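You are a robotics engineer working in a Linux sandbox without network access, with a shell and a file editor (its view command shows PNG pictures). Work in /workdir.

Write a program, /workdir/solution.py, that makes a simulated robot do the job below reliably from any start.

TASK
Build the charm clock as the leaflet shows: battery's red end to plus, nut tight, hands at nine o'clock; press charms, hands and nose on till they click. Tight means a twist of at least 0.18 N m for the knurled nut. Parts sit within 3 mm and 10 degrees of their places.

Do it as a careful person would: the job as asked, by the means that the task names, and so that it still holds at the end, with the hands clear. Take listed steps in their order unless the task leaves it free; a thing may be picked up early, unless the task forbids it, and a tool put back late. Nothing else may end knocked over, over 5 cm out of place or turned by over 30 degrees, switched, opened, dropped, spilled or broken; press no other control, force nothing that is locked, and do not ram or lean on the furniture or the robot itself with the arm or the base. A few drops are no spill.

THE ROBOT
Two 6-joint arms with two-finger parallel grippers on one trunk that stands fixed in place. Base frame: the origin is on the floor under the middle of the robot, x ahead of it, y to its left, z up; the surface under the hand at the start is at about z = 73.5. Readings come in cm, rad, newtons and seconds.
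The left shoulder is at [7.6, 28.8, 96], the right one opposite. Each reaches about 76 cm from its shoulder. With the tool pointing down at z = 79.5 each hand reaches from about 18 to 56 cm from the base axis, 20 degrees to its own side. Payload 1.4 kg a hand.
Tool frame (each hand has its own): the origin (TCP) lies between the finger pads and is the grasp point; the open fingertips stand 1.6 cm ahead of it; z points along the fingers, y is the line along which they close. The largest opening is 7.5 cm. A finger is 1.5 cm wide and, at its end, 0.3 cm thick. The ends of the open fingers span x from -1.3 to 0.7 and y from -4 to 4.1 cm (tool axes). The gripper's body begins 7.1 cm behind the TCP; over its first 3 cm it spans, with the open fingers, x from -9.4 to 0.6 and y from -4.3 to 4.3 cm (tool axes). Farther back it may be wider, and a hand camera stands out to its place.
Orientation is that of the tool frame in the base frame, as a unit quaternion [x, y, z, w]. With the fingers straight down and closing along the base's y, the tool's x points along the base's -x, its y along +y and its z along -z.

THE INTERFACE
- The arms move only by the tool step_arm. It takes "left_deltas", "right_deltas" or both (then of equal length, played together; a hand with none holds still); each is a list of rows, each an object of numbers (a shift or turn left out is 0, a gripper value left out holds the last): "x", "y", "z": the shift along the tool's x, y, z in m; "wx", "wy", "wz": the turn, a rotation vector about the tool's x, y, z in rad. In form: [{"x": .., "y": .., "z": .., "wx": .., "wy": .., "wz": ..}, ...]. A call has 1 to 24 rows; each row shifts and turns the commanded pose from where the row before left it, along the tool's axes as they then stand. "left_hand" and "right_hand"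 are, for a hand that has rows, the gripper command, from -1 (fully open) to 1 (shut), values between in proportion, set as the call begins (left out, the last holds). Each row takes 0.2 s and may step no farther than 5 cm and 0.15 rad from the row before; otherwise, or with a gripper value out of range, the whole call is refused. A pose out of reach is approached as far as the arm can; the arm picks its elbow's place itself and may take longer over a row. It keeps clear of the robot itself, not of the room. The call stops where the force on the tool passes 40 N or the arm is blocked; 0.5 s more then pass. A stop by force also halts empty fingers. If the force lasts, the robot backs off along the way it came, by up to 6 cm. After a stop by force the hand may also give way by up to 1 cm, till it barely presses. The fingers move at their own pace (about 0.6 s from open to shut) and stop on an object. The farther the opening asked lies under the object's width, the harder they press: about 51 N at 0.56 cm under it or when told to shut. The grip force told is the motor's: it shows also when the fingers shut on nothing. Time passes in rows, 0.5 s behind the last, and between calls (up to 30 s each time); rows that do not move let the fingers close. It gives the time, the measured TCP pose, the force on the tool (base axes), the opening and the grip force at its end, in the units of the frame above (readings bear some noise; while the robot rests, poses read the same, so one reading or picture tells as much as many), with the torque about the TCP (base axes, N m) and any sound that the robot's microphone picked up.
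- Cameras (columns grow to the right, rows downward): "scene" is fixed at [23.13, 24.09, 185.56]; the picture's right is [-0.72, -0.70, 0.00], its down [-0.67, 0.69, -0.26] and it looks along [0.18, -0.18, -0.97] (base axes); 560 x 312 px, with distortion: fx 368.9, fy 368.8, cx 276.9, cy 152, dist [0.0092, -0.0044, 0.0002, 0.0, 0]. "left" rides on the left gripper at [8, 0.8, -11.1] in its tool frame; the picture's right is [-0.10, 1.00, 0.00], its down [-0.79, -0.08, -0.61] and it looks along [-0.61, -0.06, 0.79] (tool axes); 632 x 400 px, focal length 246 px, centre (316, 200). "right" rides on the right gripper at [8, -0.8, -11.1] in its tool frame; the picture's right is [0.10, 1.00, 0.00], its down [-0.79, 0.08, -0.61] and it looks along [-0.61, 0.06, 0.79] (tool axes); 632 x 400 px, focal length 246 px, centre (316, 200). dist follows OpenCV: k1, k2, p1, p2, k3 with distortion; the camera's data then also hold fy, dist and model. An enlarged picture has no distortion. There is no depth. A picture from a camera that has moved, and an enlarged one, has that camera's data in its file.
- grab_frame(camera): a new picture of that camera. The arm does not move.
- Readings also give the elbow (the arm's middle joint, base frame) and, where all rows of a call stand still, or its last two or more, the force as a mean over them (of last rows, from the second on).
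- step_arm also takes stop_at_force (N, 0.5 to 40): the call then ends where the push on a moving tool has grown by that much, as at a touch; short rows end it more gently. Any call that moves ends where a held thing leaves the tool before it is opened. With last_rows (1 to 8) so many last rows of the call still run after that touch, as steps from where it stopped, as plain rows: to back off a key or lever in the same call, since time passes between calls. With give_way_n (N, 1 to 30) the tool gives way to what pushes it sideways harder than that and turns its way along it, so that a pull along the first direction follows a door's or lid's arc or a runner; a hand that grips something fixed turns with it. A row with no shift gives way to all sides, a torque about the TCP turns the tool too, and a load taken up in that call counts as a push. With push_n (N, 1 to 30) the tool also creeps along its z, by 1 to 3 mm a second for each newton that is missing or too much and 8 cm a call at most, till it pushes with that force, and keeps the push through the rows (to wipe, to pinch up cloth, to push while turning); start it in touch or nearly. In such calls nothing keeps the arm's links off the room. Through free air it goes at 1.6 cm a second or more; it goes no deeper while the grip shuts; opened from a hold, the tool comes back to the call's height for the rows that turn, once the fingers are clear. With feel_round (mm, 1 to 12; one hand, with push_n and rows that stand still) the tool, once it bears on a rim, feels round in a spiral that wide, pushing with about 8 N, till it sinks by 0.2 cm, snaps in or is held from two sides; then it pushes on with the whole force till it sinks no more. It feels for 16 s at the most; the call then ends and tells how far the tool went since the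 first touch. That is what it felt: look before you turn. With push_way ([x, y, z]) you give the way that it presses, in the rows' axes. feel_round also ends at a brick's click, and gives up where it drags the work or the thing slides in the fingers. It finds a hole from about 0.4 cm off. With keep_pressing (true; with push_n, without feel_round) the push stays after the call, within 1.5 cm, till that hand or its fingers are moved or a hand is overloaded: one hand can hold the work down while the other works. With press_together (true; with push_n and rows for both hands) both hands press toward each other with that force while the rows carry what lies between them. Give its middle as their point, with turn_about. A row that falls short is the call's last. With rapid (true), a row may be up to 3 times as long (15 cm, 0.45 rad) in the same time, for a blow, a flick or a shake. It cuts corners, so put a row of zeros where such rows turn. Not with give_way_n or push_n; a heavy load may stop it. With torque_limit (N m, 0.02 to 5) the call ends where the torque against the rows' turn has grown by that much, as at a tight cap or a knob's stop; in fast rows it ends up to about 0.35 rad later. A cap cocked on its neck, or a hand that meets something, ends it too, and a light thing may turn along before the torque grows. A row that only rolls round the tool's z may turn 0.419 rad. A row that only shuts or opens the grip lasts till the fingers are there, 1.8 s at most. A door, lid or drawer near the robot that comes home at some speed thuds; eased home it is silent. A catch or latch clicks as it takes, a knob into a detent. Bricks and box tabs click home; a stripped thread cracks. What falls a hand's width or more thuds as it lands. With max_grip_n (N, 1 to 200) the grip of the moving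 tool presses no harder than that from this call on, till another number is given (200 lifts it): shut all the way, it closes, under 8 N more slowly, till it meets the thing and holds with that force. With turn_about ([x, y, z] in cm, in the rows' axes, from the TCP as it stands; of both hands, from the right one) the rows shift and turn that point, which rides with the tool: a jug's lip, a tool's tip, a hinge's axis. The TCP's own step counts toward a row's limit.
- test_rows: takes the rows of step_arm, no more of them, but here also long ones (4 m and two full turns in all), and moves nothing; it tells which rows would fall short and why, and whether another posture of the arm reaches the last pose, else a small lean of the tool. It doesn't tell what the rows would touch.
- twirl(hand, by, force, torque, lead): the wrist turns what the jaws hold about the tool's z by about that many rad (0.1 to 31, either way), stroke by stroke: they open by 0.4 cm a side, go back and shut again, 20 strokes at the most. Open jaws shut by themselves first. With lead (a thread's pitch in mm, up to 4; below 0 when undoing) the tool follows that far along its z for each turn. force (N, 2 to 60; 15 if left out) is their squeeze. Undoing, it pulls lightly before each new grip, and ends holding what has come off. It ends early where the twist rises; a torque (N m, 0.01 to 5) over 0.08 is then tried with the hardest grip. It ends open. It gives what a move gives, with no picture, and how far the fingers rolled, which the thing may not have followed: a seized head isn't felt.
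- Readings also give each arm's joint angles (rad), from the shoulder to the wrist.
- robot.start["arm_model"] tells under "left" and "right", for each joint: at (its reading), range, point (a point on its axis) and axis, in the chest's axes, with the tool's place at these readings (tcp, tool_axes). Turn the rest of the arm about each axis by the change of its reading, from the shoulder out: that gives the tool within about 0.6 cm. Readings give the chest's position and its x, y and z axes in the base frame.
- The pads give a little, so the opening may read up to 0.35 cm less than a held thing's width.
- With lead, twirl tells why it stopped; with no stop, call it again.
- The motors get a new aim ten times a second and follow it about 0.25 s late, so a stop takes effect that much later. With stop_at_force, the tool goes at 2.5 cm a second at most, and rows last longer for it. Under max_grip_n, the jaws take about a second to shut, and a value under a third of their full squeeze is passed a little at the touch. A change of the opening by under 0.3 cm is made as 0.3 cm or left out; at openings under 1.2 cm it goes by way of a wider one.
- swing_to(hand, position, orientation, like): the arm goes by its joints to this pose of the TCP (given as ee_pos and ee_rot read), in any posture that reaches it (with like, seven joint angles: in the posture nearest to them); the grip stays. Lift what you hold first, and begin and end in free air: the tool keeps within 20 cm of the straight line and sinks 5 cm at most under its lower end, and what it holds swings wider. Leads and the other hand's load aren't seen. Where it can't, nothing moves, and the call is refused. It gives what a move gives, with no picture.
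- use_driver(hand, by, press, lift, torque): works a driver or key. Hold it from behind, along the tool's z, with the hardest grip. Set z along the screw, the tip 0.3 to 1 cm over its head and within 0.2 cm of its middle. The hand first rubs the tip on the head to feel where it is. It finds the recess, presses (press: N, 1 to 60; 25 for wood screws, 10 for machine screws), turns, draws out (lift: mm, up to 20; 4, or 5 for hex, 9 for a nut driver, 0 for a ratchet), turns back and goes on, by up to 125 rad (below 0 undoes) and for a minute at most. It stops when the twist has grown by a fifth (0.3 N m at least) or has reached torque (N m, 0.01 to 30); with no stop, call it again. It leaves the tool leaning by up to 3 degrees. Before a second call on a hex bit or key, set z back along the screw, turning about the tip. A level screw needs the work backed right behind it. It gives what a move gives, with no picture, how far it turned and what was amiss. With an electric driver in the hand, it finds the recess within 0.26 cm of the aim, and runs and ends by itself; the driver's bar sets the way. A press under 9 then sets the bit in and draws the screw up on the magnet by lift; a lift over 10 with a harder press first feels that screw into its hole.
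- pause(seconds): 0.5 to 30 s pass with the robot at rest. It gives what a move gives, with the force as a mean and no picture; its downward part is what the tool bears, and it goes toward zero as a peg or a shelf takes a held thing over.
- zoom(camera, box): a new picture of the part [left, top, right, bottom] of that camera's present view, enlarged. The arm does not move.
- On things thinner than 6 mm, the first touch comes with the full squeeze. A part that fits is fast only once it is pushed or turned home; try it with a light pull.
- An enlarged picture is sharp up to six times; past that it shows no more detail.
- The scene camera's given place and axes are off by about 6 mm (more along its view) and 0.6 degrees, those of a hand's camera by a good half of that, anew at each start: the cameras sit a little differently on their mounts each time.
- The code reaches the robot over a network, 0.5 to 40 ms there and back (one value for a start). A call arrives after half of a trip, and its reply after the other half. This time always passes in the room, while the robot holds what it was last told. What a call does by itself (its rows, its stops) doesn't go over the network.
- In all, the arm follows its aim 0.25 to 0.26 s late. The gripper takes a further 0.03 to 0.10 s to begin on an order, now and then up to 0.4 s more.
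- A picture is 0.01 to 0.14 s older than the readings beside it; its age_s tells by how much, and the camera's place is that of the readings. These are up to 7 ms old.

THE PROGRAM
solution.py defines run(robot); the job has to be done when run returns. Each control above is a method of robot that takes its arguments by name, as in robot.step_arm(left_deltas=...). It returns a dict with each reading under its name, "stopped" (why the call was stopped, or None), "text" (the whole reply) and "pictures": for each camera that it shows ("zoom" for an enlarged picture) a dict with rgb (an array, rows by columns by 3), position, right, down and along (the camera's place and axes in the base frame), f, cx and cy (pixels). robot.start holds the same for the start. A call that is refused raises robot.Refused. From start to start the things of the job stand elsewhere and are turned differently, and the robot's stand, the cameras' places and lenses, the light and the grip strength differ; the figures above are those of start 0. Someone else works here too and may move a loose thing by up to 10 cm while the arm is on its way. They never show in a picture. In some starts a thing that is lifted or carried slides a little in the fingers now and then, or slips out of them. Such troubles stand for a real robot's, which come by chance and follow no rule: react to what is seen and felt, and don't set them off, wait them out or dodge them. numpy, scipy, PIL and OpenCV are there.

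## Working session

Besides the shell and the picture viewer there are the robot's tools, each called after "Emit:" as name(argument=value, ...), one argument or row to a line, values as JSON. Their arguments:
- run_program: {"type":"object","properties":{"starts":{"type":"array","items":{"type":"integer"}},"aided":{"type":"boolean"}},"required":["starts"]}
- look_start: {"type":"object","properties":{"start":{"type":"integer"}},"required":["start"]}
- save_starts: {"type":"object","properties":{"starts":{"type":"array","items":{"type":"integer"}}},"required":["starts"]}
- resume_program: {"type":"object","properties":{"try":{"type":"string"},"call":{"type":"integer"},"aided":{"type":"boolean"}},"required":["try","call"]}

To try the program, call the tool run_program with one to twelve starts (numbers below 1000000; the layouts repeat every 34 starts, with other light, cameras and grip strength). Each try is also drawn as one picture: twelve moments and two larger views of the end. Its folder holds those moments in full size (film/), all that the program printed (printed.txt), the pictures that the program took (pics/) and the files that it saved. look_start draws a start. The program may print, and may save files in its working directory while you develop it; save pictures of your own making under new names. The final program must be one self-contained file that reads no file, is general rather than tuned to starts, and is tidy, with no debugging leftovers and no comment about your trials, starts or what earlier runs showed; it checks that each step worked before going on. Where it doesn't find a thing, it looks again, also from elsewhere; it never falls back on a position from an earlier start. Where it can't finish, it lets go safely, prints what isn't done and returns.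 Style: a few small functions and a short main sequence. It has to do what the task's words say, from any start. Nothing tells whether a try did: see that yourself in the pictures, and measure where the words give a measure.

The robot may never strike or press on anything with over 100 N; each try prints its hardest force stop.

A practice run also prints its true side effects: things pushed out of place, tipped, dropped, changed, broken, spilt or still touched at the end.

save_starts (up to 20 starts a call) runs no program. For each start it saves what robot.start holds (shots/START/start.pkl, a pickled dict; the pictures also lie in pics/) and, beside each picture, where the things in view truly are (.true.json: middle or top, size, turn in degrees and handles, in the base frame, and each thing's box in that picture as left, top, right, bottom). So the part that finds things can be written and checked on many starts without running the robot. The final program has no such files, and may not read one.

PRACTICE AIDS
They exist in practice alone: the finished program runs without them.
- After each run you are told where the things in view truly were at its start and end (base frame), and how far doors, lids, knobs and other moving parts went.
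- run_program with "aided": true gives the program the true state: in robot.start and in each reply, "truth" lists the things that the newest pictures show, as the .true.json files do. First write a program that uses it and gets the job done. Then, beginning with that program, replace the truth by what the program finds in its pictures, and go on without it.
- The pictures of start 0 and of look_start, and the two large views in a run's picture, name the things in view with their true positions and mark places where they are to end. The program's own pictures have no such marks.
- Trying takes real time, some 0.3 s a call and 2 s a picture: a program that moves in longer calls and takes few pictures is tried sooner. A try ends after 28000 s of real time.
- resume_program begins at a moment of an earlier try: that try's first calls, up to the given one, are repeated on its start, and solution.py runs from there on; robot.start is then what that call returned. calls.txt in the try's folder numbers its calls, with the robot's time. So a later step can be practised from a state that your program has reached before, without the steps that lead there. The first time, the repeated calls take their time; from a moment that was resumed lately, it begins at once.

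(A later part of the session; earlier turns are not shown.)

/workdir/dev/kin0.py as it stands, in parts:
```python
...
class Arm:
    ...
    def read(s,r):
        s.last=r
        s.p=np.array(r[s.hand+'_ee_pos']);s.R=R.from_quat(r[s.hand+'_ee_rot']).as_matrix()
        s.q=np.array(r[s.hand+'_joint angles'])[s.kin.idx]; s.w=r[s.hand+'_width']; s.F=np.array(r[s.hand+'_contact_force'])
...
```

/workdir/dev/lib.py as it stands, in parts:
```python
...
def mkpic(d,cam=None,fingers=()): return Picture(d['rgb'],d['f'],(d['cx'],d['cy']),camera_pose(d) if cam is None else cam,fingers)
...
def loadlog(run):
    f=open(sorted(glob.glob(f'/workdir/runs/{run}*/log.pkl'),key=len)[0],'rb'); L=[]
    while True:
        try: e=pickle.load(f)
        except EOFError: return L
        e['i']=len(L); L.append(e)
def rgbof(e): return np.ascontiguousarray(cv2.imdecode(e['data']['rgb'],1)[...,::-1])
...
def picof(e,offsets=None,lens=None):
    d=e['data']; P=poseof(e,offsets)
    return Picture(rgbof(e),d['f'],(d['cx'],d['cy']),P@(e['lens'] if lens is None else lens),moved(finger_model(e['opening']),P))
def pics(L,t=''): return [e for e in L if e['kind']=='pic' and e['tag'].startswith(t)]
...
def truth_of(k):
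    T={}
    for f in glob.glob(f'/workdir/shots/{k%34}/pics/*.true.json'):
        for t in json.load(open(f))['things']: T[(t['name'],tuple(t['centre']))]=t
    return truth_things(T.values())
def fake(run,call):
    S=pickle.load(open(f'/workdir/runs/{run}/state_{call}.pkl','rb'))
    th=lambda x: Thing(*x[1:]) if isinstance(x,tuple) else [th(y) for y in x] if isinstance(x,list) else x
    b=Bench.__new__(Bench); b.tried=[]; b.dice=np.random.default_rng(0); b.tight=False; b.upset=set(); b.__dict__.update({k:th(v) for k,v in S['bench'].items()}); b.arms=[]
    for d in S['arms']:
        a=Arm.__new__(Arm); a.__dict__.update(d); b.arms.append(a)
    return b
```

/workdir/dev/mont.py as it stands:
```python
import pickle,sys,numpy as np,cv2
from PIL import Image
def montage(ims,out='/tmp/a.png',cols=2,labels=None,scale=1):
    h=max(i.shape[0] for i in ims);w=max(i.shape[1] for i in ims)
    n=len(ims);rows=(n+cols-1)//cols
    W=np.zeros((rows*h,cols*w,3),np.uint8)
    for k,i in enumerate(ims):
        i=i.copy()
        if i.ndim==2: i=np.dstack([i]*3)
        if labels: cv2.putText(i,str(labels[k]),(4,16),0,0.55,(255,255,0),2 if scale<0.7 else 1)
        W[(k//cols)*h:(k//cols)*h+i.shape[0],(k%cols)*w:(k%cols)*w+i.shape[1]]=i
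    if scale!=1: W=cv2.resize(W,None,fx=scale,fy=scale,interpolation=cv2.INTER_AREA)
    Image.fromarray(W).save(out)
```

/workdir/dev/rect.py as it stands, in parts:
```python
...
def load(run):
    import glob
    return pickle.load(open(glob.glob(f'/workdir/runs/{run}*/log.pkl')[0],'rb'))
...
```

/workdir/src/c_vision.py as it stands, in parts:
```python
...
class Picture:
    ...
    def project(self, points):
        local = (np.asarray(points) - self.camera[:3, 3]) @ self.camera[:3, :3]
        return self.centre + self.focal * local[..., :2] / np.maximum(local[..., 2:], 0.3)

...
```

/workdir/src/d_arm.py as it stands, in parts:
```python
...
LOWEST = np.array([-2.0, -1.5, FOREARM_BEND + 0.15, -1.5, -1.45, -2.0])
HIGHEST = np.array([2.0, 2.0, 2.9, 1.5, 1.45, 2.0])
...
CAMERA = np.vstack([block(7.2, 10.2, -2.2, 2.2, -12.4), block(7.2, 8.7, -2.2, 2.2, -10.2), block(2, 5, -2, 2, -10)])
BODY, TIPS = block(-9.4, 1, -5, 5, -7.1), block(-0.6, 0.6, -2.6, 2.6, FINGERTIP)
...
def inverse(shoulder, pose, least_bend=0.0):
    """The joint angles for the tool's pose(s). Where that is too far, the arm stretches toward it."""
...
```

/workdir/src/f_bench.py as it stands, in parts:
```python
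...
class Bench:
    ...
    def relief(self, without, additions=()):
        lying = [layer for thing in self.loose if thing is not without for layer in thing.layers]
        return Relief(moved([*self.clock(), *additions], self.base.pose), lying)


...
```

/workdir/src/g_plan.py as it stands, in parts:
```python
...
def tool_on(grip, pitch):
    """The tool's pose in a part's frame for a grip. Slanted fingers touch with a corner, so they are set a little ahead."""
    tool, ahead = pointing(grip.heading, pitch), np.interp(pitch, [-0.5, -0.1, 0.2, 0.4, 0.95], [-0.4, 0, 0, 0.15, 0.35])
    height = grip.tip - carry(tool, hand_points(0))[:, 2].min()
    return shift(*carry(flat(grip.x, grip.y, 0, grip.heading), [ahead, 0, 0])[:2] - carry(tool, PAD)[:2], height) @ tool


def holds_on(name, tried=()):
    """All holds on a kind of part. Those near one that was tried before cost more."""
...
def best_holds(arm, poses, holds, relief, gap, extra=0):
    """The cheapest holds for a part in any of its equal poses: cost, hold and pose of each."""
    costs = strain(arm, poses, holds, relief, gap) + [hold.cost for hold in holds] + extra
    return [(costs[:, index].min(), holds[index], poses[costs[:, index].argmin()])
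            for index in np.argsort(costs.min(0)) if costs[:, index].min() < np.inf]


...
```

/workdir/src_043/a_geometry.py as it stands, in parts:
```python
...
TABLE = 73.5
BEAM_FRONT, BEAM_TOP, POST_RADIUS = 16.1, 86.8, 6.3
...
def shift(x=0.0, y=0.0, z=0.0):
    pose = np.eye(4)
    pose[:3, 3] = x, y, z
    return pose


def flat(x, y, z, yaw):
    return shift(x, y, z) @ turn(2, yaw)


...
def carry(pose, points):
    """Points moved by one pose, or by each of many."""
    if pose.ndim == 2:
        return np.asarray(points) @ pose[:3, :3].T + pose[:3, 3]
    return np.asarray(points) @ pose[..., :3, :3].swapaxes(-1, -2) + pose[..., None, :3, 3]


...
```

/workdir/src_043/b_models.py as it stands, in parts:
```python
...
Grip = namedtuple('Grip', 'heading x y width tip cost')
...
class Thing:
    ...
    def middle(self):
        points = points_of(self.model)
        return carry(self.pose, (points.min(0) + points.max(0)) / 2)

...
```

View /workdir/runs/043_start22/film.png

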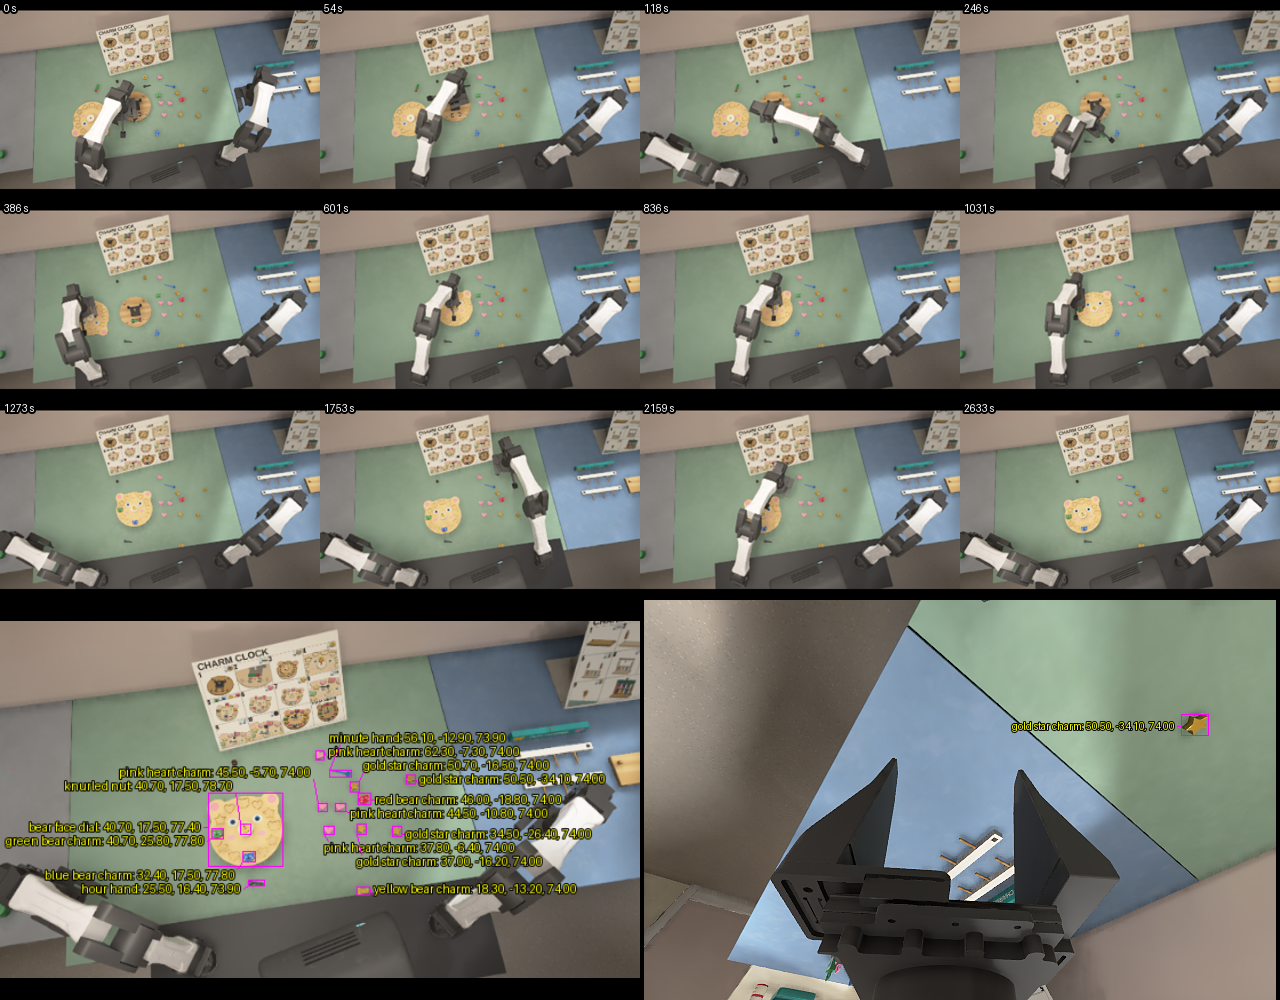

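View /workdir/runs/043_start23/film.png

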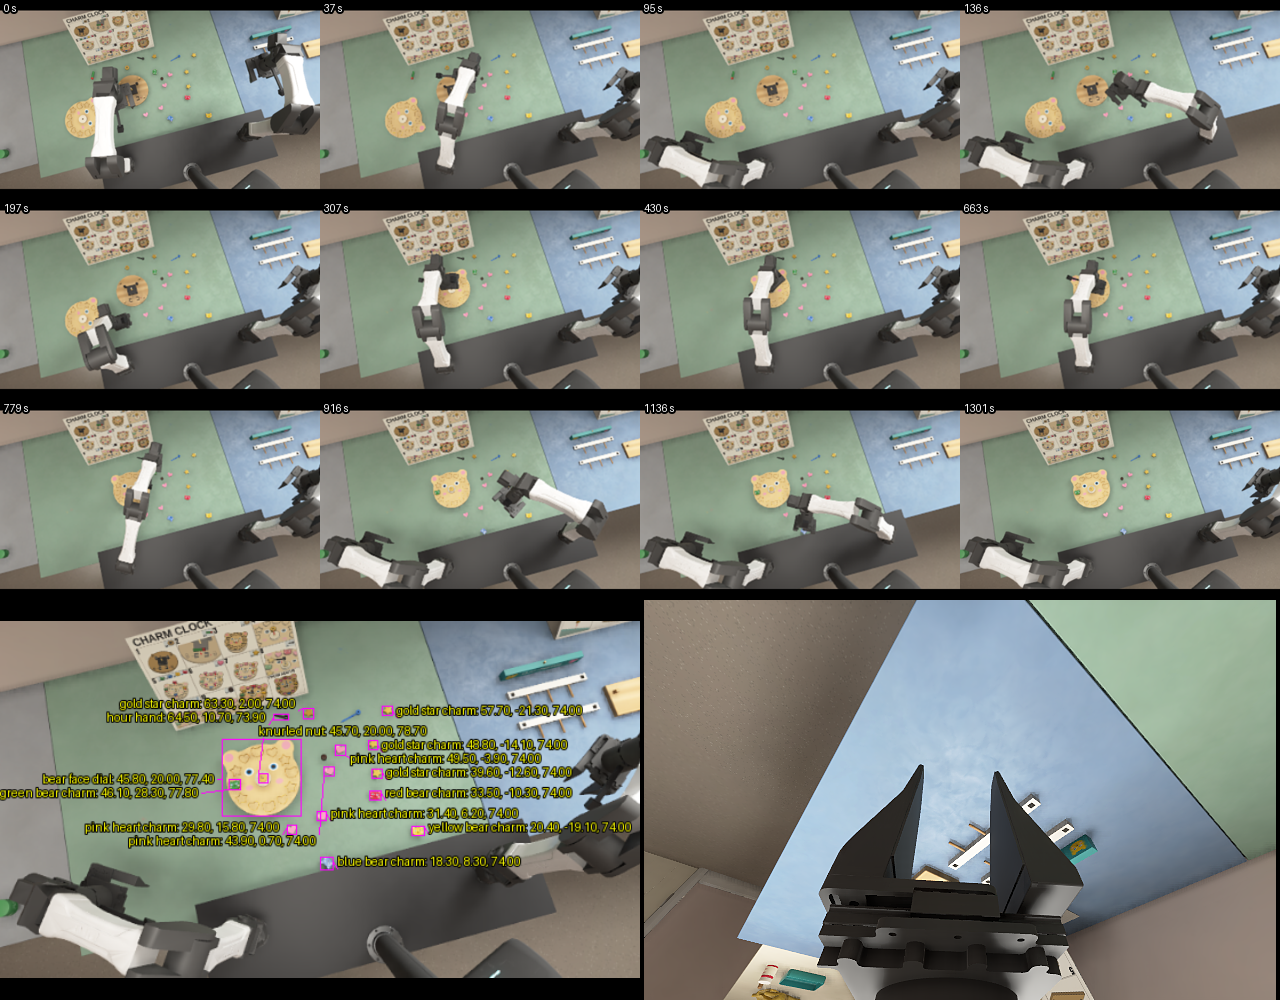

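```bash
cd /workdir; ls runs/043_start23 | head; ls runs/043_start23/pics | wc -l; ls runs/043_start23/pics | tail -5; tail -60 runs/043_start23/calls.txt | cut -c1-200
```

```text
calls.txt
film
film.png
pics
printed.txt
solution.py
312
638_right.png
641_zoom.json
641_zoom.png
643_zoom.json
643_zoom.png
527 1159.8 s zoom
528 1160.9 s grab_frame
529 1166.5 s step_arm
530 1167.7 s step_arm
531 1167.7 s zoom
532 1170.1 s step_arm
533 1170.1 s zoom
534 1176.6 s step_arm
535 1178.3 s step_arm
536 1179.5 s step_arm
537 1182.6 s step_arm
538 1188.0 s step_arm
539 1188.7 s step_arm
540 1192.7 s step_arm
541 1192.7 s zoom
542 1197.7 s step_arm
543 1203.1 s step_arm
544 1206.8 s step_arm
545 1206.8 s zoom
546 1209.5 s step_arm
547 1211.0 s step_arm
548 1211.0 s zoom
549 1212.5 s step_arm
550 1213.6 s step_arm
551 1214.4 s step_arm
552 1215.5 s step_arm
553 1220.8 s step_arm
554 1224.0 s step_arm
555 1227.9 s step_arm
556 1227.9 s zoom
557 1233.0 s step_arm
558 1238.5 s step_arm
559 1240.3 s step_arm
560 1240.3 s zoom
561 1241.3 s grab_frame
562 1246.9 s step_arm
563 1246.9 s zoom
564 1249.3 s step_arm
565 1249.3 s zoom
566 1256.2 s step_arm
567 1257.5 s step_arm
568 1257.5 s zoom
569 1258.5 s grab_frame
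570 1264.2 s step_arm
571 1265.3 s step_arm
572 1265.3 s zoom
573 1267.8 s step_arm
574 1267.8 s zoom
575 1274.8 s step_arm
576 1277.2 s step_arm
577 1277.2 s zoom
578 1278.2 s grab_frame
579 1283.9 s step_arm
580 1286.0 s step_arm
581 1286.0 s zoom
582 1288.5 s step_arm
583 1288.5 s zoom
584 1294.4 s step_arm
585 1299.8 s step_arm
586 1300.9 s step_arm
```

```bash
cd /workdir; cat dev/lib.py | head -70; cat dev/s4.py; ls runs/043_start22/pics | grep -c png; ls runs/043_start22/pics | sed -n 1,12p; cat runs/043_start22/pics/$(ls runs/043_start22/pics | grep json | sed -n 20p)
```

```text
import glob,pickle,json,sys,time
src=''.join(open(f).read() for f in sorted(glob.glob('/workdir/src/[a-y]_*.py')))
exec(compile(src,'src','exec'))
from mont import montage
np.set_printoptions(precision=2,suppress=True,linewidth=170)
def mkpic(d,cam=None,fingers=()): return Picture(d['rgb'],d['f'],(d['cx'],d['cy']),camera_pose(d) if cam is None else cam,fingers)
def overlay(pic,things,im=None,extra=()):
    im=pic.rgb.copy() if im is None else im
    for t in things:
        L=t.layers if isinstance(t,Thing) else t
        P=outline_samples(pic,L,range(len(L)))[0]
        for u in pic.project(P).astype(int): im[u[1],u[0]]=(0,0,255)
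        if isinstance(t,Thing):
            u=pic.project(t.pose[:3,3]).astype(int); cv2.putText(im,f'{t.name} {t.share:.2f}',(int(u[0])-20,int(u[1])-12),0,0.35,(255,255,0))
    return im
SMALL=SMALL_PARTS
def loadlog(run):
    f=open(sorted(glob.glob(f'/workdir/runs/{run}*/log.pkl'),key=len)[0],'rb'); L=[]
    while True:
        try: e=pickle.load(f)
        except EOFError: return L
        e['i']=len(L); L.append(e)
def rgbof(e): return np.ascontiguousarray(cv2.imdecode(e['data']['rgb'],1)[...,::-1])
def poseof(e,offsets=None): return e['pose'] if 'pose' in e else forward(SHOULDERS[e['side']],e['reading']+(e['offsets'] if offsets is None else offsets))
def picof(e,offsets=None,lens=None):
    d=e['data']; P=poseof(e,offsets)
    return Picture(rgbof(e),d['f'],(d['cx'],d['cy']),P@(e['lens'] if lens is None else lens),moved(finger_model(e['opening']),P))
def pics(L,t=''): return [e for e in L if e['kind']=='pic' and e['tag'].startswith(t)]
def log(*a,**k): pass
def tag(t): pass
def log_text(*a): print(*[round(float(x), 2) if isinstance(x, (float, np.floating)) else x for x in a])
import re
NAMES={'bear face dial':'dial','clock battery':'battery','knurled nut':'nut','pink heart charm':'heart','gold star charm':'star','hour hand':'hour hand','minute hand':'minute hand'}
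def truth_things(lst):
    out=[]
    for t in lst:
        n=NAMES.get(t['name'],t['name'].replace(' charm',''))
        if 'nose' in n: n='nose'
        if n not in KINDS: continue
        yaw=np.radians(t['yaw']+(90 if n=='hour hand' else 0)); P=points_of(KINDS[n].model); mid=(P.min(0)+P.max(0))/2
        out.append(Thing(n,flat(*t['centre'][:2],t['foot_top_z'][0],yaw)@shift(-mid[0],-mid[1],0),1))
    return out
def truth_of(k):
    T={}
    for f in glob.glob(f'/workdir/shots/{k%34}/pics/*.true.json'):
        for t in json.load(open(f))['things']: T[(t['name'],tuple(t['centre']))]=t
    return truth_things(T.values())
def fake(run,call):
    S=pickle.load(open(f'/workdir/runs/{run}/state_{call}.pkl','rb'))
    th=lambda x: Thing(*x[1:]) if isinstance(x,tuple) else [th(y) for y in x] if isinstance(x,list) else x
    b=Bench.__new__(Bench); b.tried=[]; b.dice=np.random.default_rng(0); b.tight=False; b.upset=set(); b.__dict__.update({k:th(v) for k,v in S['bench'].items()}); b.arms=[]
    for d in S['arms']:
        a=Arm.__new__(Arm); a.__dict__.update(d); b.arms.append(a)
    return b
exec(open('/workdir/dev/lib.py').read())
run=sys.argv[1]; P=np.array([float(x) for x in sys.argv[2].split(',')]); lo,hi=map(int,sys.argv[3].split(','))
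ims=[]
for e in pics(loadlog(run)):
    if lo<=e['call']<=hi:
        pic=picof(e); u=pic.project(P)
        if (u>5).all() and (u<pic.size-5).all():
            im=rgbof(e); cv2.circle(im,tuple(map(int,u)),25,(255,0,0),1); im=cv2.resize(im,(316,200),interpolation=cv2.INTER_AREA); cv2.putText(im,f"{e['call']} {e['tag']} {e['side']}",(3,12),0,0.45,(255,255,0)); ims.append(im)
print(len(ims)); ims=ims[:16]; ims+=[np.zeros((200,316,3),np.uint8)]*(-len(ims)%4 if ims else 4)
cv2.imwrite('/tmp/a.png',np.vstack([np.hstack(ims[i:i+4]) for i in range(0,len(ims),4)])[...,::-1])
633
000_left.json
000_left.png
000_right.json
000_right.png
000_scene.json
000_scene.png
003_left.json
003_left.png
007_zoom.json
007_zoom.png
011_zoom.json
011_zoom.png
{"position": [25.09, 25.0, 108.86], "right": [0.1141, 0.9934, 0.0141], "down": [0.8852, -0.108, 0.4524], "along": [0.4509, -0.039, -0.8917], "f": 491.8, "cx": 0.0, "cy": 400.0, "age_s": 0.026}
```

```bash
cd /workdir; cat > dev/r1.py <<'E'
exec(open('/workdir/dev/lib.py').read())
import os
run=sys.argv[1]; call=min(int(f[6:-4]) for f in os.listdir('/workdir/runs/'+run) if f.startswith('state'))
b=fake(run,call); b.loose=[]
for a in b.arms: print(a.side,a.shoulder[:3,3],np.degrees(a.offsets))
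rel=b.relief(None); name=sys.argv[2]; holds=holds_on(name)
for x in (15,16,17,18,19,20,22):
    row=[]
    for y in range(-40,41,8):
        t=flat(x,y,TABLE,np.radians(-104))
        r=[best_holds(a,[t],holds,rel,1.0) for a in b.arms]
        row.append('/'.join(f'{q[0][0]:3.0f}' if q else '  -' for q in r))
    print(x,' '.join(row))
E
cd dev; python r1.py 042_start84 'yellow bear'; python r1.py 042_start85 'yellow bear'
```

```text
left [ 6.61 29.58 95.93] [-0.02  0.23  0.14  1.45  0.71 -2.29]
right [  7.15 -30.58  95.89] [ 0.38  0.21 -0.16  2.24  0.36  1.26]
15   -/  -   -/  -   -/  -   -/  -   -/  -   -/  -   -/  -   -/  -   -/  -   -/  -   -/  -
16   -/  -   -/  -   -/  -   -/  -   -/  -   -/  -   -/  -   -/  -   -/  -   -/  -   -/  -
17   -/  -   -/  -   -/  -   -/  -   -/  -   -/  -   -/  -   -/  -   -/  -   -/  -   -/  -
18   -/  -   -/  -   -/  -   -/ 11   -/  -   -/  -  11/  -  10/ 11  10/  -  10/  -  10/  -
19   -/  6   -/  5   -/  5   4/  5   5/  5   5/  5   4/  5   4/  4   5/  -   5/  -   5/  -
20   -/  4   -/  4   8/  4   6/  4   2/  4   3/  3   3/  3   4/  2   4/  9   4/  -   4/  -
22   -/  4   3/  3   3/  3   3/  3   2/  2   2/  2   2/  2   3/  2   3/  6   3/  6   3/  -
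left [ 7.29 29.44 95.44] [-0.02  0.11 -0.01  3.52  2.66  2.44]
right [  7.46 -30.72  96.19] [ 0.57  0.23  0.2   1.29  0.55 -1.12]
15   -/  -   -/  -   -/  -   -/  -   -/  -   -/  -   -/  -   -/  -   -/  -   -/  -   -/  -
16   -/  -   -/  -   -/  -   -/  -   -/  -   -/  -   -/  -   -/  -   -/  -   -/  -   -/  -
17   -/  -   -/  -   -/  -   -/  -   -/  -   -/  -   -/  -   -/  -   -/  -   -/  -   -/  -
18   -/  -   -/  -   -/  -   -/  -   -/  -   -/  -   -/  -   -/  -  10/  -  12/  -   -/  -
19   -/ 10   -/  6   -/  6   9/  6  10/  6  10/  5   9/  5   6/  5   6/  -   6/  -   6/  -
20   -/  5   -/  5  10/  5   4/  5   4/  4   4/  4   4/  4   4/  3   4/ 10   4/  -   5/  -
22   -/  4   7/  4   6/  3   4/  3   2/  3   2/  3   3/  3   3/  2   3/  6   4/  7   4/  -
```

```bash
cd /workdir; cat > dev/r2.py <<'E'
exec(open('/workdir/dev/lib.py').read())
run=sys.argv[1]; P=np.array([float(x) for x in sys.argv[2].split(',')]); lo,hi=map(int,sys.argv[3].split(','))
ims=[]
for f in sorted(glob.glob(f'/workdir/runs/{run}/pics/*.json'),key=lambda f:int(f.split('/')[-1].split('_')[0])):
    n=int(f.split('/')[-1].split('_')[0])
    if 'scene' in f or not lo<=n<=hi: continue
    d=json.load(open(f)); d['rgb']=cv2.imread(f[:-4]+'png')[...,::-1].copy()
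    if 'f' not in d: continue
    pic=mkpic(d); u=pic.project(P)
    if (u>5).all() and (u<pic.size-5).all() and (P-pic.camera[:3,3])@pic.camera[:3,2]>0:
        im=d['rgb']; cv2.circle(im,tuple(map(int,u)),25,(255,0,0),1); im=cv2.resize(im,(316,200),interpolation=cv2.INTER_AREA); cv2.putText(im,f"{n} {np.round(d['position'])}",(3,12),0,0.45,(255,255,0)); ims.append(im)
print(len(ims)); ims=ims[:20]; ims+=[np.zeros((200,316,3),np.uint8)]*(-len(ims)%4 if ims else 4)
cv2.imwrite(sys.argv[4],np.vstack([np.hstack(ims[i:i+4]) for i in range(0,len(ims),4)])[...,::-1])
E
cd dev; python r2.py 043_start22 18.3,-13.2,74 0,2000 /tmp/a.png; python r2.py 043_start23 18.3,8.3,74 380,2000 /tmp/b.png
```

```text
59
56
```

View /tmp/a.png

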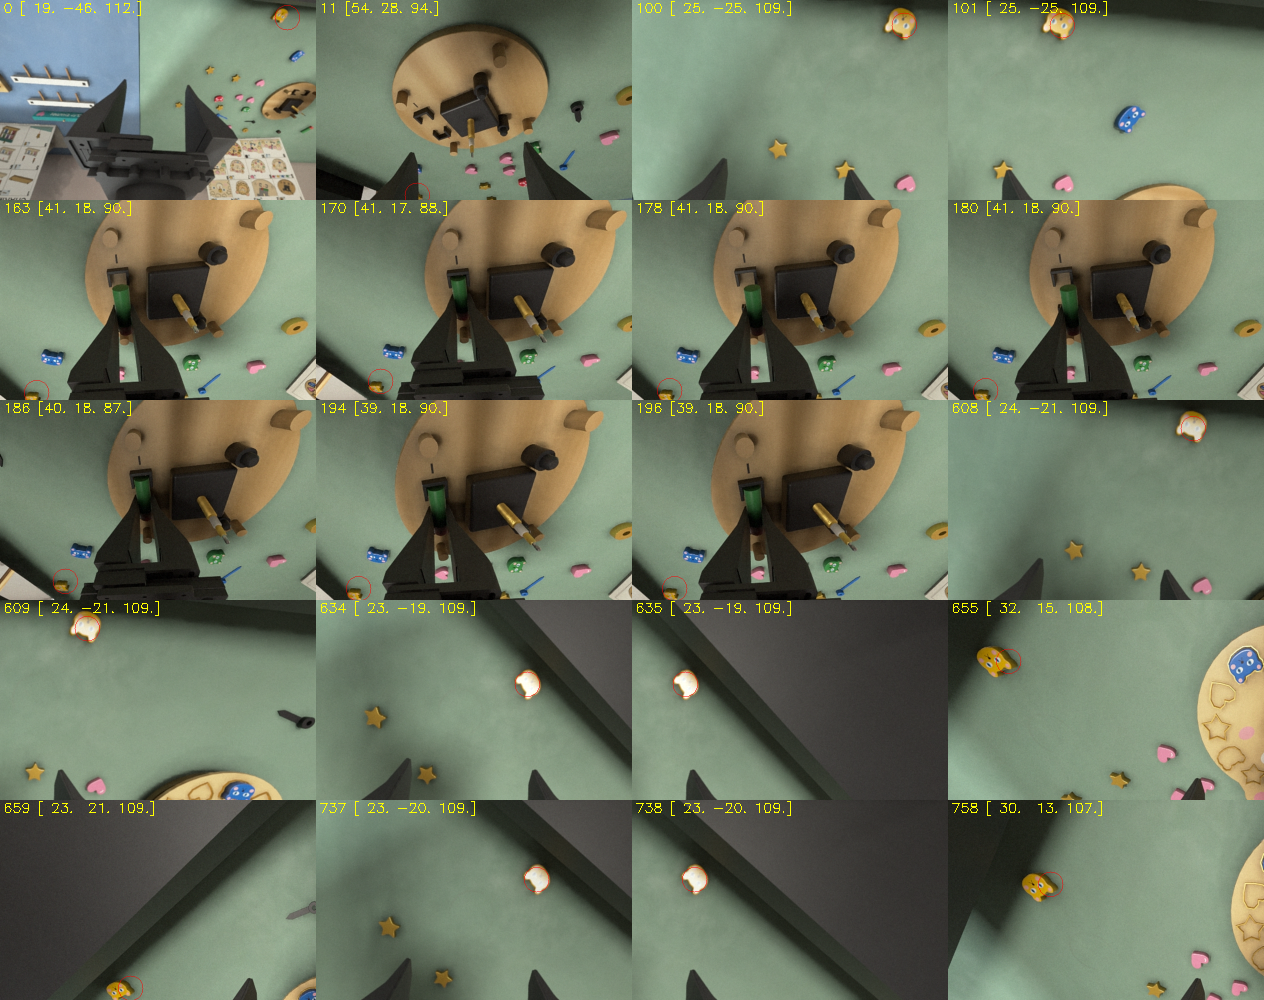

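View /tmp/b.png

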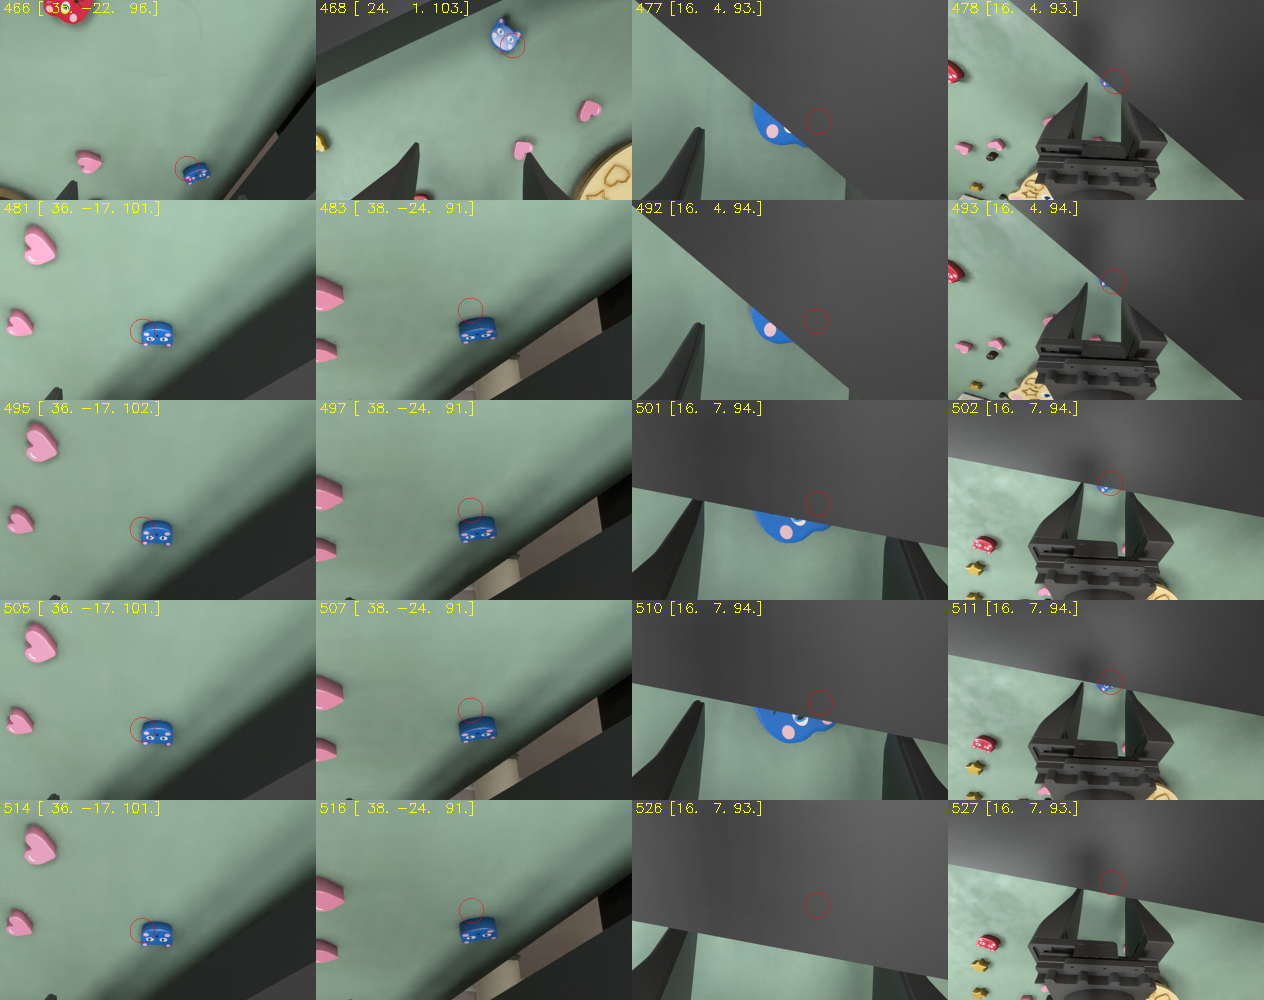

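```bash
cd /workdir; grep -l test_rows dev/*.py; ls dev; cat > dev/r3.py <<'E'
exec(open('/workdir/dev/lib.py').read())
import os
out=[]
for k in range(20):
    try: T=truth_of(k)
    except Exception as e: continue
    if T:
        t=min(T,key=lambda t:t.middle[0]); out.append((k,t.name,t.middle[:2].round(1)))
print(out)
run='042_start84'; call=min(int(f[6:-4]) for f in os.listdir('/workdir/runs/'+run) if f.startswith('state'))
b=fake(run,call); a=b.arms[1]
pts=np.vstack([CAMERA, BODY, TIPS, (BODY + TIPS) / 2])
for y in (-30,-13,0,10):
  for h in (-30,0,30):
    for p in (-36,-30,-18):
        tool=shift(17,y,TABLE)@tool_on(Grip(np.radians(h),0,0,3,0.3,0),np.radians(p))
        q=inverse(a.shoulder,tool); P=carry(tool,pts); c=np.maximum(P[:,0]-BEAM_FRONT,P[:,2]-BEAM_TOP)
        print(y,h,p,'q',q.round(2),'room',np.minimum(q-LOWEST,HIGHEST-q).min().round(2),'clear',c.min().round(1),pts[c.argmin()],'cam',carry(tool,a.lens[:3,3]).round(1))
E
cd dev; python r3.py
```

```text
dev/e3.py
dev/x16.py
basesets.pkl
bm0.py
bm1.py
bm2.py
bm3.py
bm4.py
bm5.py
bm6.py
bm7.py
bm8.py
bm9.py
cal.pkl
cmd2.py
cmdp.py
core0.py
dbg.py
dialsets.pkl
e1.py
e2.py
e3.py
e4.py
e5.py
ed.py
f1.py
final.sh
hem.py
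k1.py
k2.py
kin0.py
kin1.py
lib.py
m0.py
mk.sh
mont.py
n1.py
n2.py
n3.py
n4.py
n5.py
n6.py
n7.py
n8.py
n9.py
ns.py
nz.py
o1.py
o2.py
o3.py
o4.py
o5.py
o6.py
o7.py
o8.py
obs.pkl
obs.py
p3.py
p4.py
parse.py
parts.pkl
pfit.py
pfit2.py
q1.py
q10.py
q2.py
q2b.py
q3.py
q4.py
q5.py
q6.py
q7.py
q8.py
q9.py
r1.py
r10.py
r11.py
r12.py
r13.py
r14.py
r15.py
r16.py
r17.py
r18.py
r2.py
r3.py
r4.py
r5.py
r6.py
r7.py
r8.py
r9.py
rect.py
s1.py
s2.py
s3.py
s4.py
s5.py
s6.py
s7.py
s8.py
show.py
show2.py
st.py
sum.sh
t.py
t2.py
t3.py
t4.py
t5.py
t6.py
t7.py
t8.py
u1.py
u2.py
u3.py
u4.py
v1.py
x1.py
x10.py
x11.py
x12.py
x13.py
x14.py
x15.py
x16.py
x2.py
x3.py
x4.py
x5.py
x6.py
x7.py
x8.py
x9.py
y1.py
[(0, 'blue bear', array([ 27.3, -14.8])), (1, 'blue bear', array([32.2, -1.2])), (2, 'star', array([ 28.9, -25.9])), (3, 'yellow bear', array([ 22.4, -22.2])), (4, 'red bear', array([ 28.8, -12.3])), (5, 'blue bear', array([ 32.7, -10.4])), (6, 'blue bear', array([21.7, -2.3])), (7, 'yellow bear', array([ 26. , -22.9])), (8, 'yellow bear', array([ 30.5, -35.7])), (9, 'heart', array([31.5,  1.8])), (10, 'dial', array([29.9, 36.4])), (11, 'star', array([ 18.4, -15.6])), (12, 'blue bear', array([26.1,  0.2])), (13, 'star', array([29.3, -1.8])), (14, 'yellow bear', array([ 29.3, -37.9])), (15, 'blue bear', array([26.4,  8.3])), (16, 'yellow bear', array([ 29. , -20.3])), (17, 'yellow bear', array([ 31.2, -39.4])), (18, 'yellow bear', array([ 24.4, -18.4])), (19, 'yellow bear', array([ 25.9, -20.4]))]
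-30 -30 -36 q [-0.28  0.7   2.37  0.7   0.15 -0.2 ] room 0.53 clear -1.4 [ 0.6 -2.6  1.6] cam [ 16.7 -30.7  88.8]
-30 -30 -30 q [-0.26  0.59  2.46  0.6   0.14 -0.22] room 0.44 clear -1.4 [ 0.6 -2.6  1.6] cam [ 15.4 -30.   88.7]
-30 -30 -18 q [-0.22  0.38  2.64  0.43  0.1  -0.28] room 0.26 clear -1.2 [ 0.6 -2.6  1.6] cam [ 13.  -28.6  88.1]
-30 0 -36 q [ 0.03  0.71  2.32  0.74  0.03 -0.02] room 0.58 clear -0.2 [ 0.6 -2.6  1.6] cam [ 17.1 -30.8  88.8]
-30 0 -30 q [ 0.03  0.61  2.42  0.64  0.03 -0.02] room 0.48 clear -0.2 [ 0.6 -2.6  1.6] cam [ 15.6 -30.8  88.7]
-30 0 -18 q [ 0.03  0.4   2.6   0.46  0.02 -0.03] room 0.3 clear -0.3 [  5.  -2. -10.] cam [ 12.8 -30.8  88.1]
-30 30 -36 q [ 0.33  0.7   2.35  0.71 -0.1   0.16] room 0.55 clear -1.4 [0.6 2.6 1.6] cam [ 17.5 -30.6  88.8]
-30 30 -30 q [ 0.32  0.59  2.45  0.62 -0.09  0.18] room 0.45 clear -1.4 [0.6 2.6 1.6] cam [ 16.2 -31.3  88.7]
-30 30 -18 q [ 0.29  0.38  2.63  0.44 -0.06  0.23] room 0.27 clear -1.2 [0.6 2.6 1.6] cam [ 13.8 -32.7  88.1]
-13 -30 -36 q [ 0.47  0.66  2.37  0.5   0.53 -0.88] room 0.53 clear -1.4 [ 0.6 -2.6  1.6] cam [ 16.7 -13.7  88.8]
-13 -30 -30 q [ 0.51  0.57  2.43  0.43  0.46 -0.97] room 0.47 clear -1.4 [ 0.6 -2.6  1.6] cam [ 15.4 -13.   88.7]
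-13 -30 -18 q [ 0.62  0.41  2.54  0.33  0.3  -1.13] room 0.36 clear -1.2 [ 0.6 -2.6  1.6] cam [ 13.  -11.6  88.1]
-13 0 -36 q [ 0.65  0.78  2.08  0.8   0.37 -0.54] room 0.7 clear -0.2 [ 0.6 -2.6  1.6] cam [ 17.1 -13.8  88.8]
-13 0 -30 q [ 0.67  0.69  2.17  0.71  0.33 -0.6 ] room 0.73 clear -0.2 [ 0.6 -2.6  1.6] cam [ 15.6 -13.8  88.7]
-13 0 -18 q [ 0.74  0.51  2.33  0.53  0.22 -0.71] room 0.57 clear -0.3 [  5.  -2. -10.] cam [ 12.8 -13.8  88.1]
-13 30 -36 q [ 0.85  0.87  1.89  0.98  0.2  -0.26] room 0.52 clear -1.4 [0.6 2.6 1.6] cam [ 17.5 -13.6  88.8]
-13 30 -30 q [ 0.86  0.77  2.    0.87  0.18 -0.29] room 0.63 clear -1.4 [0.6 2.6 1.6] cam [ 16.2 -14.3  88.7]
-13 30 -18 q [ 0.89  0.58  2.2   0.65  0.12 -0.35] room 0.7 clear -1.2 [0.6 2.6 1.6] cam [ 13.8 -15.7  88.1]
0 -30 -36 q [ 0.84  0.75  2.08  0.46  0.62 -1.31] room 0.69 clear -1.4 [ 0.6 -2.6  1.6] cam [16.7 -0.7 88.8]
0 -30 -30 q [ 0.88  0.69  2.11  0.43  0.53 -1.37] room 0.63 clear -1.4 [ 0.6 -2.6  1.6] cam [15.4  0.  88.7]
0 -30 -18 q [ 0.96  0.59  2.15  0.42  0.32 -1.48] room 0.52 clear -1.2 [ 0.6 -2.6  1.6] cam [13.   1.4 88.1]
0 0 -36 q [ 0.92  0.96  1.63  0.96  0.5  -0.81] room 0.54 clear -0.2 [ 0.6 -2.6  1.6] cam [17.1 -0.8 88.8]
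0 0 -30 q [ 0.95  0.88  1.72  0.87  0.43 -0.87] room 0.63 clear -0.2 [ 0.6 -2.6  1.6] cam [15.6 -0.8 88.7]
0 0 -18 q [ 1.01  0.74  1.87  0.7   0.28 -0.98] room 0.8 clear -0.3 [  5.  -2. -10.] cam [12.8 -0.8 88.1]
0 30 -36 q [ 1.05  1.15  1.24  1.31  0.31 -0.43] room 0.19 clear -1.4 [0.6 2.6 1.6] cam [17.5 -0.6 88.8]
0 30 -30 q [ 1.06  1.04  1.39  1.17  0.27 -0.47] room 0.33 clear -1.4 [0.6 2.6 1.6] cam [16.2 -1.3 88.7]
0 30 -18 q [ 1.1   0.86  1.63  0.91  0.18 -0.55] room 0.59 clear -1.2 [0.6 2.6 1.6] cam [13.8 -2.7 88.1]
10 -30 -36 q [ 1.    0.91  1.7   0.55  0.64 -1.52] room 0.48 clear -1.4 [ 0.6 -2.6  1.6] cam [16.7  9.3 88.8]
10 -30 -30 q [ 1.04  0.87  1.72  0.55  0.53 -1.56] room 0.44 clear -1.4 [ 0.6 -2.6  1.6] cam [15.4 10.  88.7]
10 -30 -18 q [ 1.11  0.8   1.73  0.58  0.32 -1.63] room 0.37 clear -1.2 [ 0.6 -2.6  1.6] cam [13.  11.4 88.1]
10 0 -36 q [ 1.05  1.23  1.05  1.21  0.54 -0.95] room 0.29 clear -0.2 [ 0.6 -2.6  1.6] cam [17.1  9.2 88.8]
10 0 -30 q [ 1.07  1.14  1.16  1.1   0.47 -1.01] room 0.4 clear -0.2 [ 0.6 -2.6  1.6] cam [15.6  9.2 88.7]
10 0 -18 q [ 1.13  0.99  1.34  0.93  0.29 -1.11] room 0.57 clear -0.3 [  5.  -2. -10.] cam [12.8  9.2 88.1]
10 30 -36 q [ 1.14  1.62  0.24  1.81  0.36 -0.52] room -0.31 clear -1.4 [0.6 2.6 1.6] cam [17.5  9.4 88.8]
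10 30 -30 q [ 1.16  1.59  0.24  1.74  0.31 -0.56] room -0.24 clear -1.4 [0.6 2.6 1.6] cam [16.2  8.7 88.7]
10 30 -18 q [ 1.19  1.2   0.93  1.25  0.2  -0.64] room 0.25 clear -1.2 [0.6 2.6 1.6] cam [13.8  7.3 88.1]
```

```bash
cd /workdir; cat dev/x16.py | head -40; cat > dev/w1.py <<'E'
exec(open('/workdir/dev/lib.py').read())
ims=[]
for run in sys.argv[1:]:
    C=[]
    for e in pics(loadlog(run)):
        if e['tag'] in('cal','find'): continue
        pic=picof(e); ys=np.arange(-60,60,0.5); n=0
        P=np.c_[np.full(len(ys),16.1),ys,np.full(len(ys),79.)]
        u=pic.project(P); ok=(u>5).all(1)&(u<pic.size-5).all(1)&((P-pic.camera[:3,3])@pic.camera[:3,2]>1)
        if ok.sum()>10 and np.ptp(u[ok],axis=0).max()>300: C.append((pic.camera[0,3],e))
    C.sort(key=lambda c:c[0]); print(run,len(C))
    for _,e in [C[0],C[len(C)//2],C[-1]] if C else []:
        pic=picof(e); im=rgbof(e)
        for (x,z),c in (((16.1,86.8),(255,0,0)),((16.1,79),(0,255,255)),((10.5,73.5),(255,255,0))):
            P=np.c_[np.full(len(ys),x),ys,np.full(len(ys),z)]; P=P[(P-pic.camera[:3,3])@pic.camera[:3,2]>1]
            for u in pic.project(P): cv2.circle(im,(int(u[0]),int(u[1])),1,c,-1)
        im=(255*(im/255.)**0.6).astype(np.uint8)
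        cv2.putText(im,f"{run} {e['call']} {pic.camera[:3,3].round(1)}",(3,16),0,0.6,(255,255,0)); ims.append(cv2.resize(im,(474,300),interpolation=cv2.INTER_AREA))
ims+=[np.zeros_like(ims[0])]*(-len(ims)%3)
cv2.imwrite('/tmp/a.png',np.vstack([np.hstack(ims[i:i+3]) for i in range(0,len(ims),3)])[...,::-1])
E
cd dev; python w1.py 040_start71 042_start108 042_start105 042_start104
```

```text
def resume(bench):
    pass


def main(bench, extra):
    rng = np.random.default_rng(int(abs(bench.arms[0].pose[0, 3]) * 1000)); out = []
    for arm in bench.arms:
        bench.use(arm)
        sg = np.sign(arm.shoulder[1, 3])
        arm.travel(shift(38, 20 * sg, 95) @ pointing(0, 0), opening=4.5)
        n = 0
        while n < 250:
            R = pointing(rng.uniform(-2.6, 2.6), rng.uniform(-0.6, 0.95)); y = sg * rng.uniform(-25, 45); z = rng.choice([75, 75, 79, 79, rng.uniform(79, 98)])
            xs = np.arange(38, 16, -1.1)
            poses = np.array([shift(x, y, z) @ R for x in xs])
            ok = arm.margin(poses) > 0.03
            if ok.sum() < 8: continue
            poses = poses[ok.argmax():][:np.r_[ok[ok.argmax():], False].argmin()]
            if len(poses) < 6 or carry(poses[-1], np.vstack([hand_points(4), [[-4.4, 0, -24]]]))[:, 0].min() > 20: continue
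            lead = forward(arm.shoulder, np.linspace(arm.joints, inverse(arm.shoulder, poses[0]), 5))
            rows = as_rows(np.vstack([lead, poses[1:]]))
            try: r = arm.robot.test_rows(**{arm.side + '_deltas': rows})
            except arm.robot.Refused as ex: r = {'text': 'refused ' + str(ex)}
            out.append((arm.side, poses, r['text'])); n += 1
        pickle.dump(out, open('probe.pkl', 'wb'))
    print('DONE')
040_start71 36
042_start108 0
042_start105 1
042_start104 7
```

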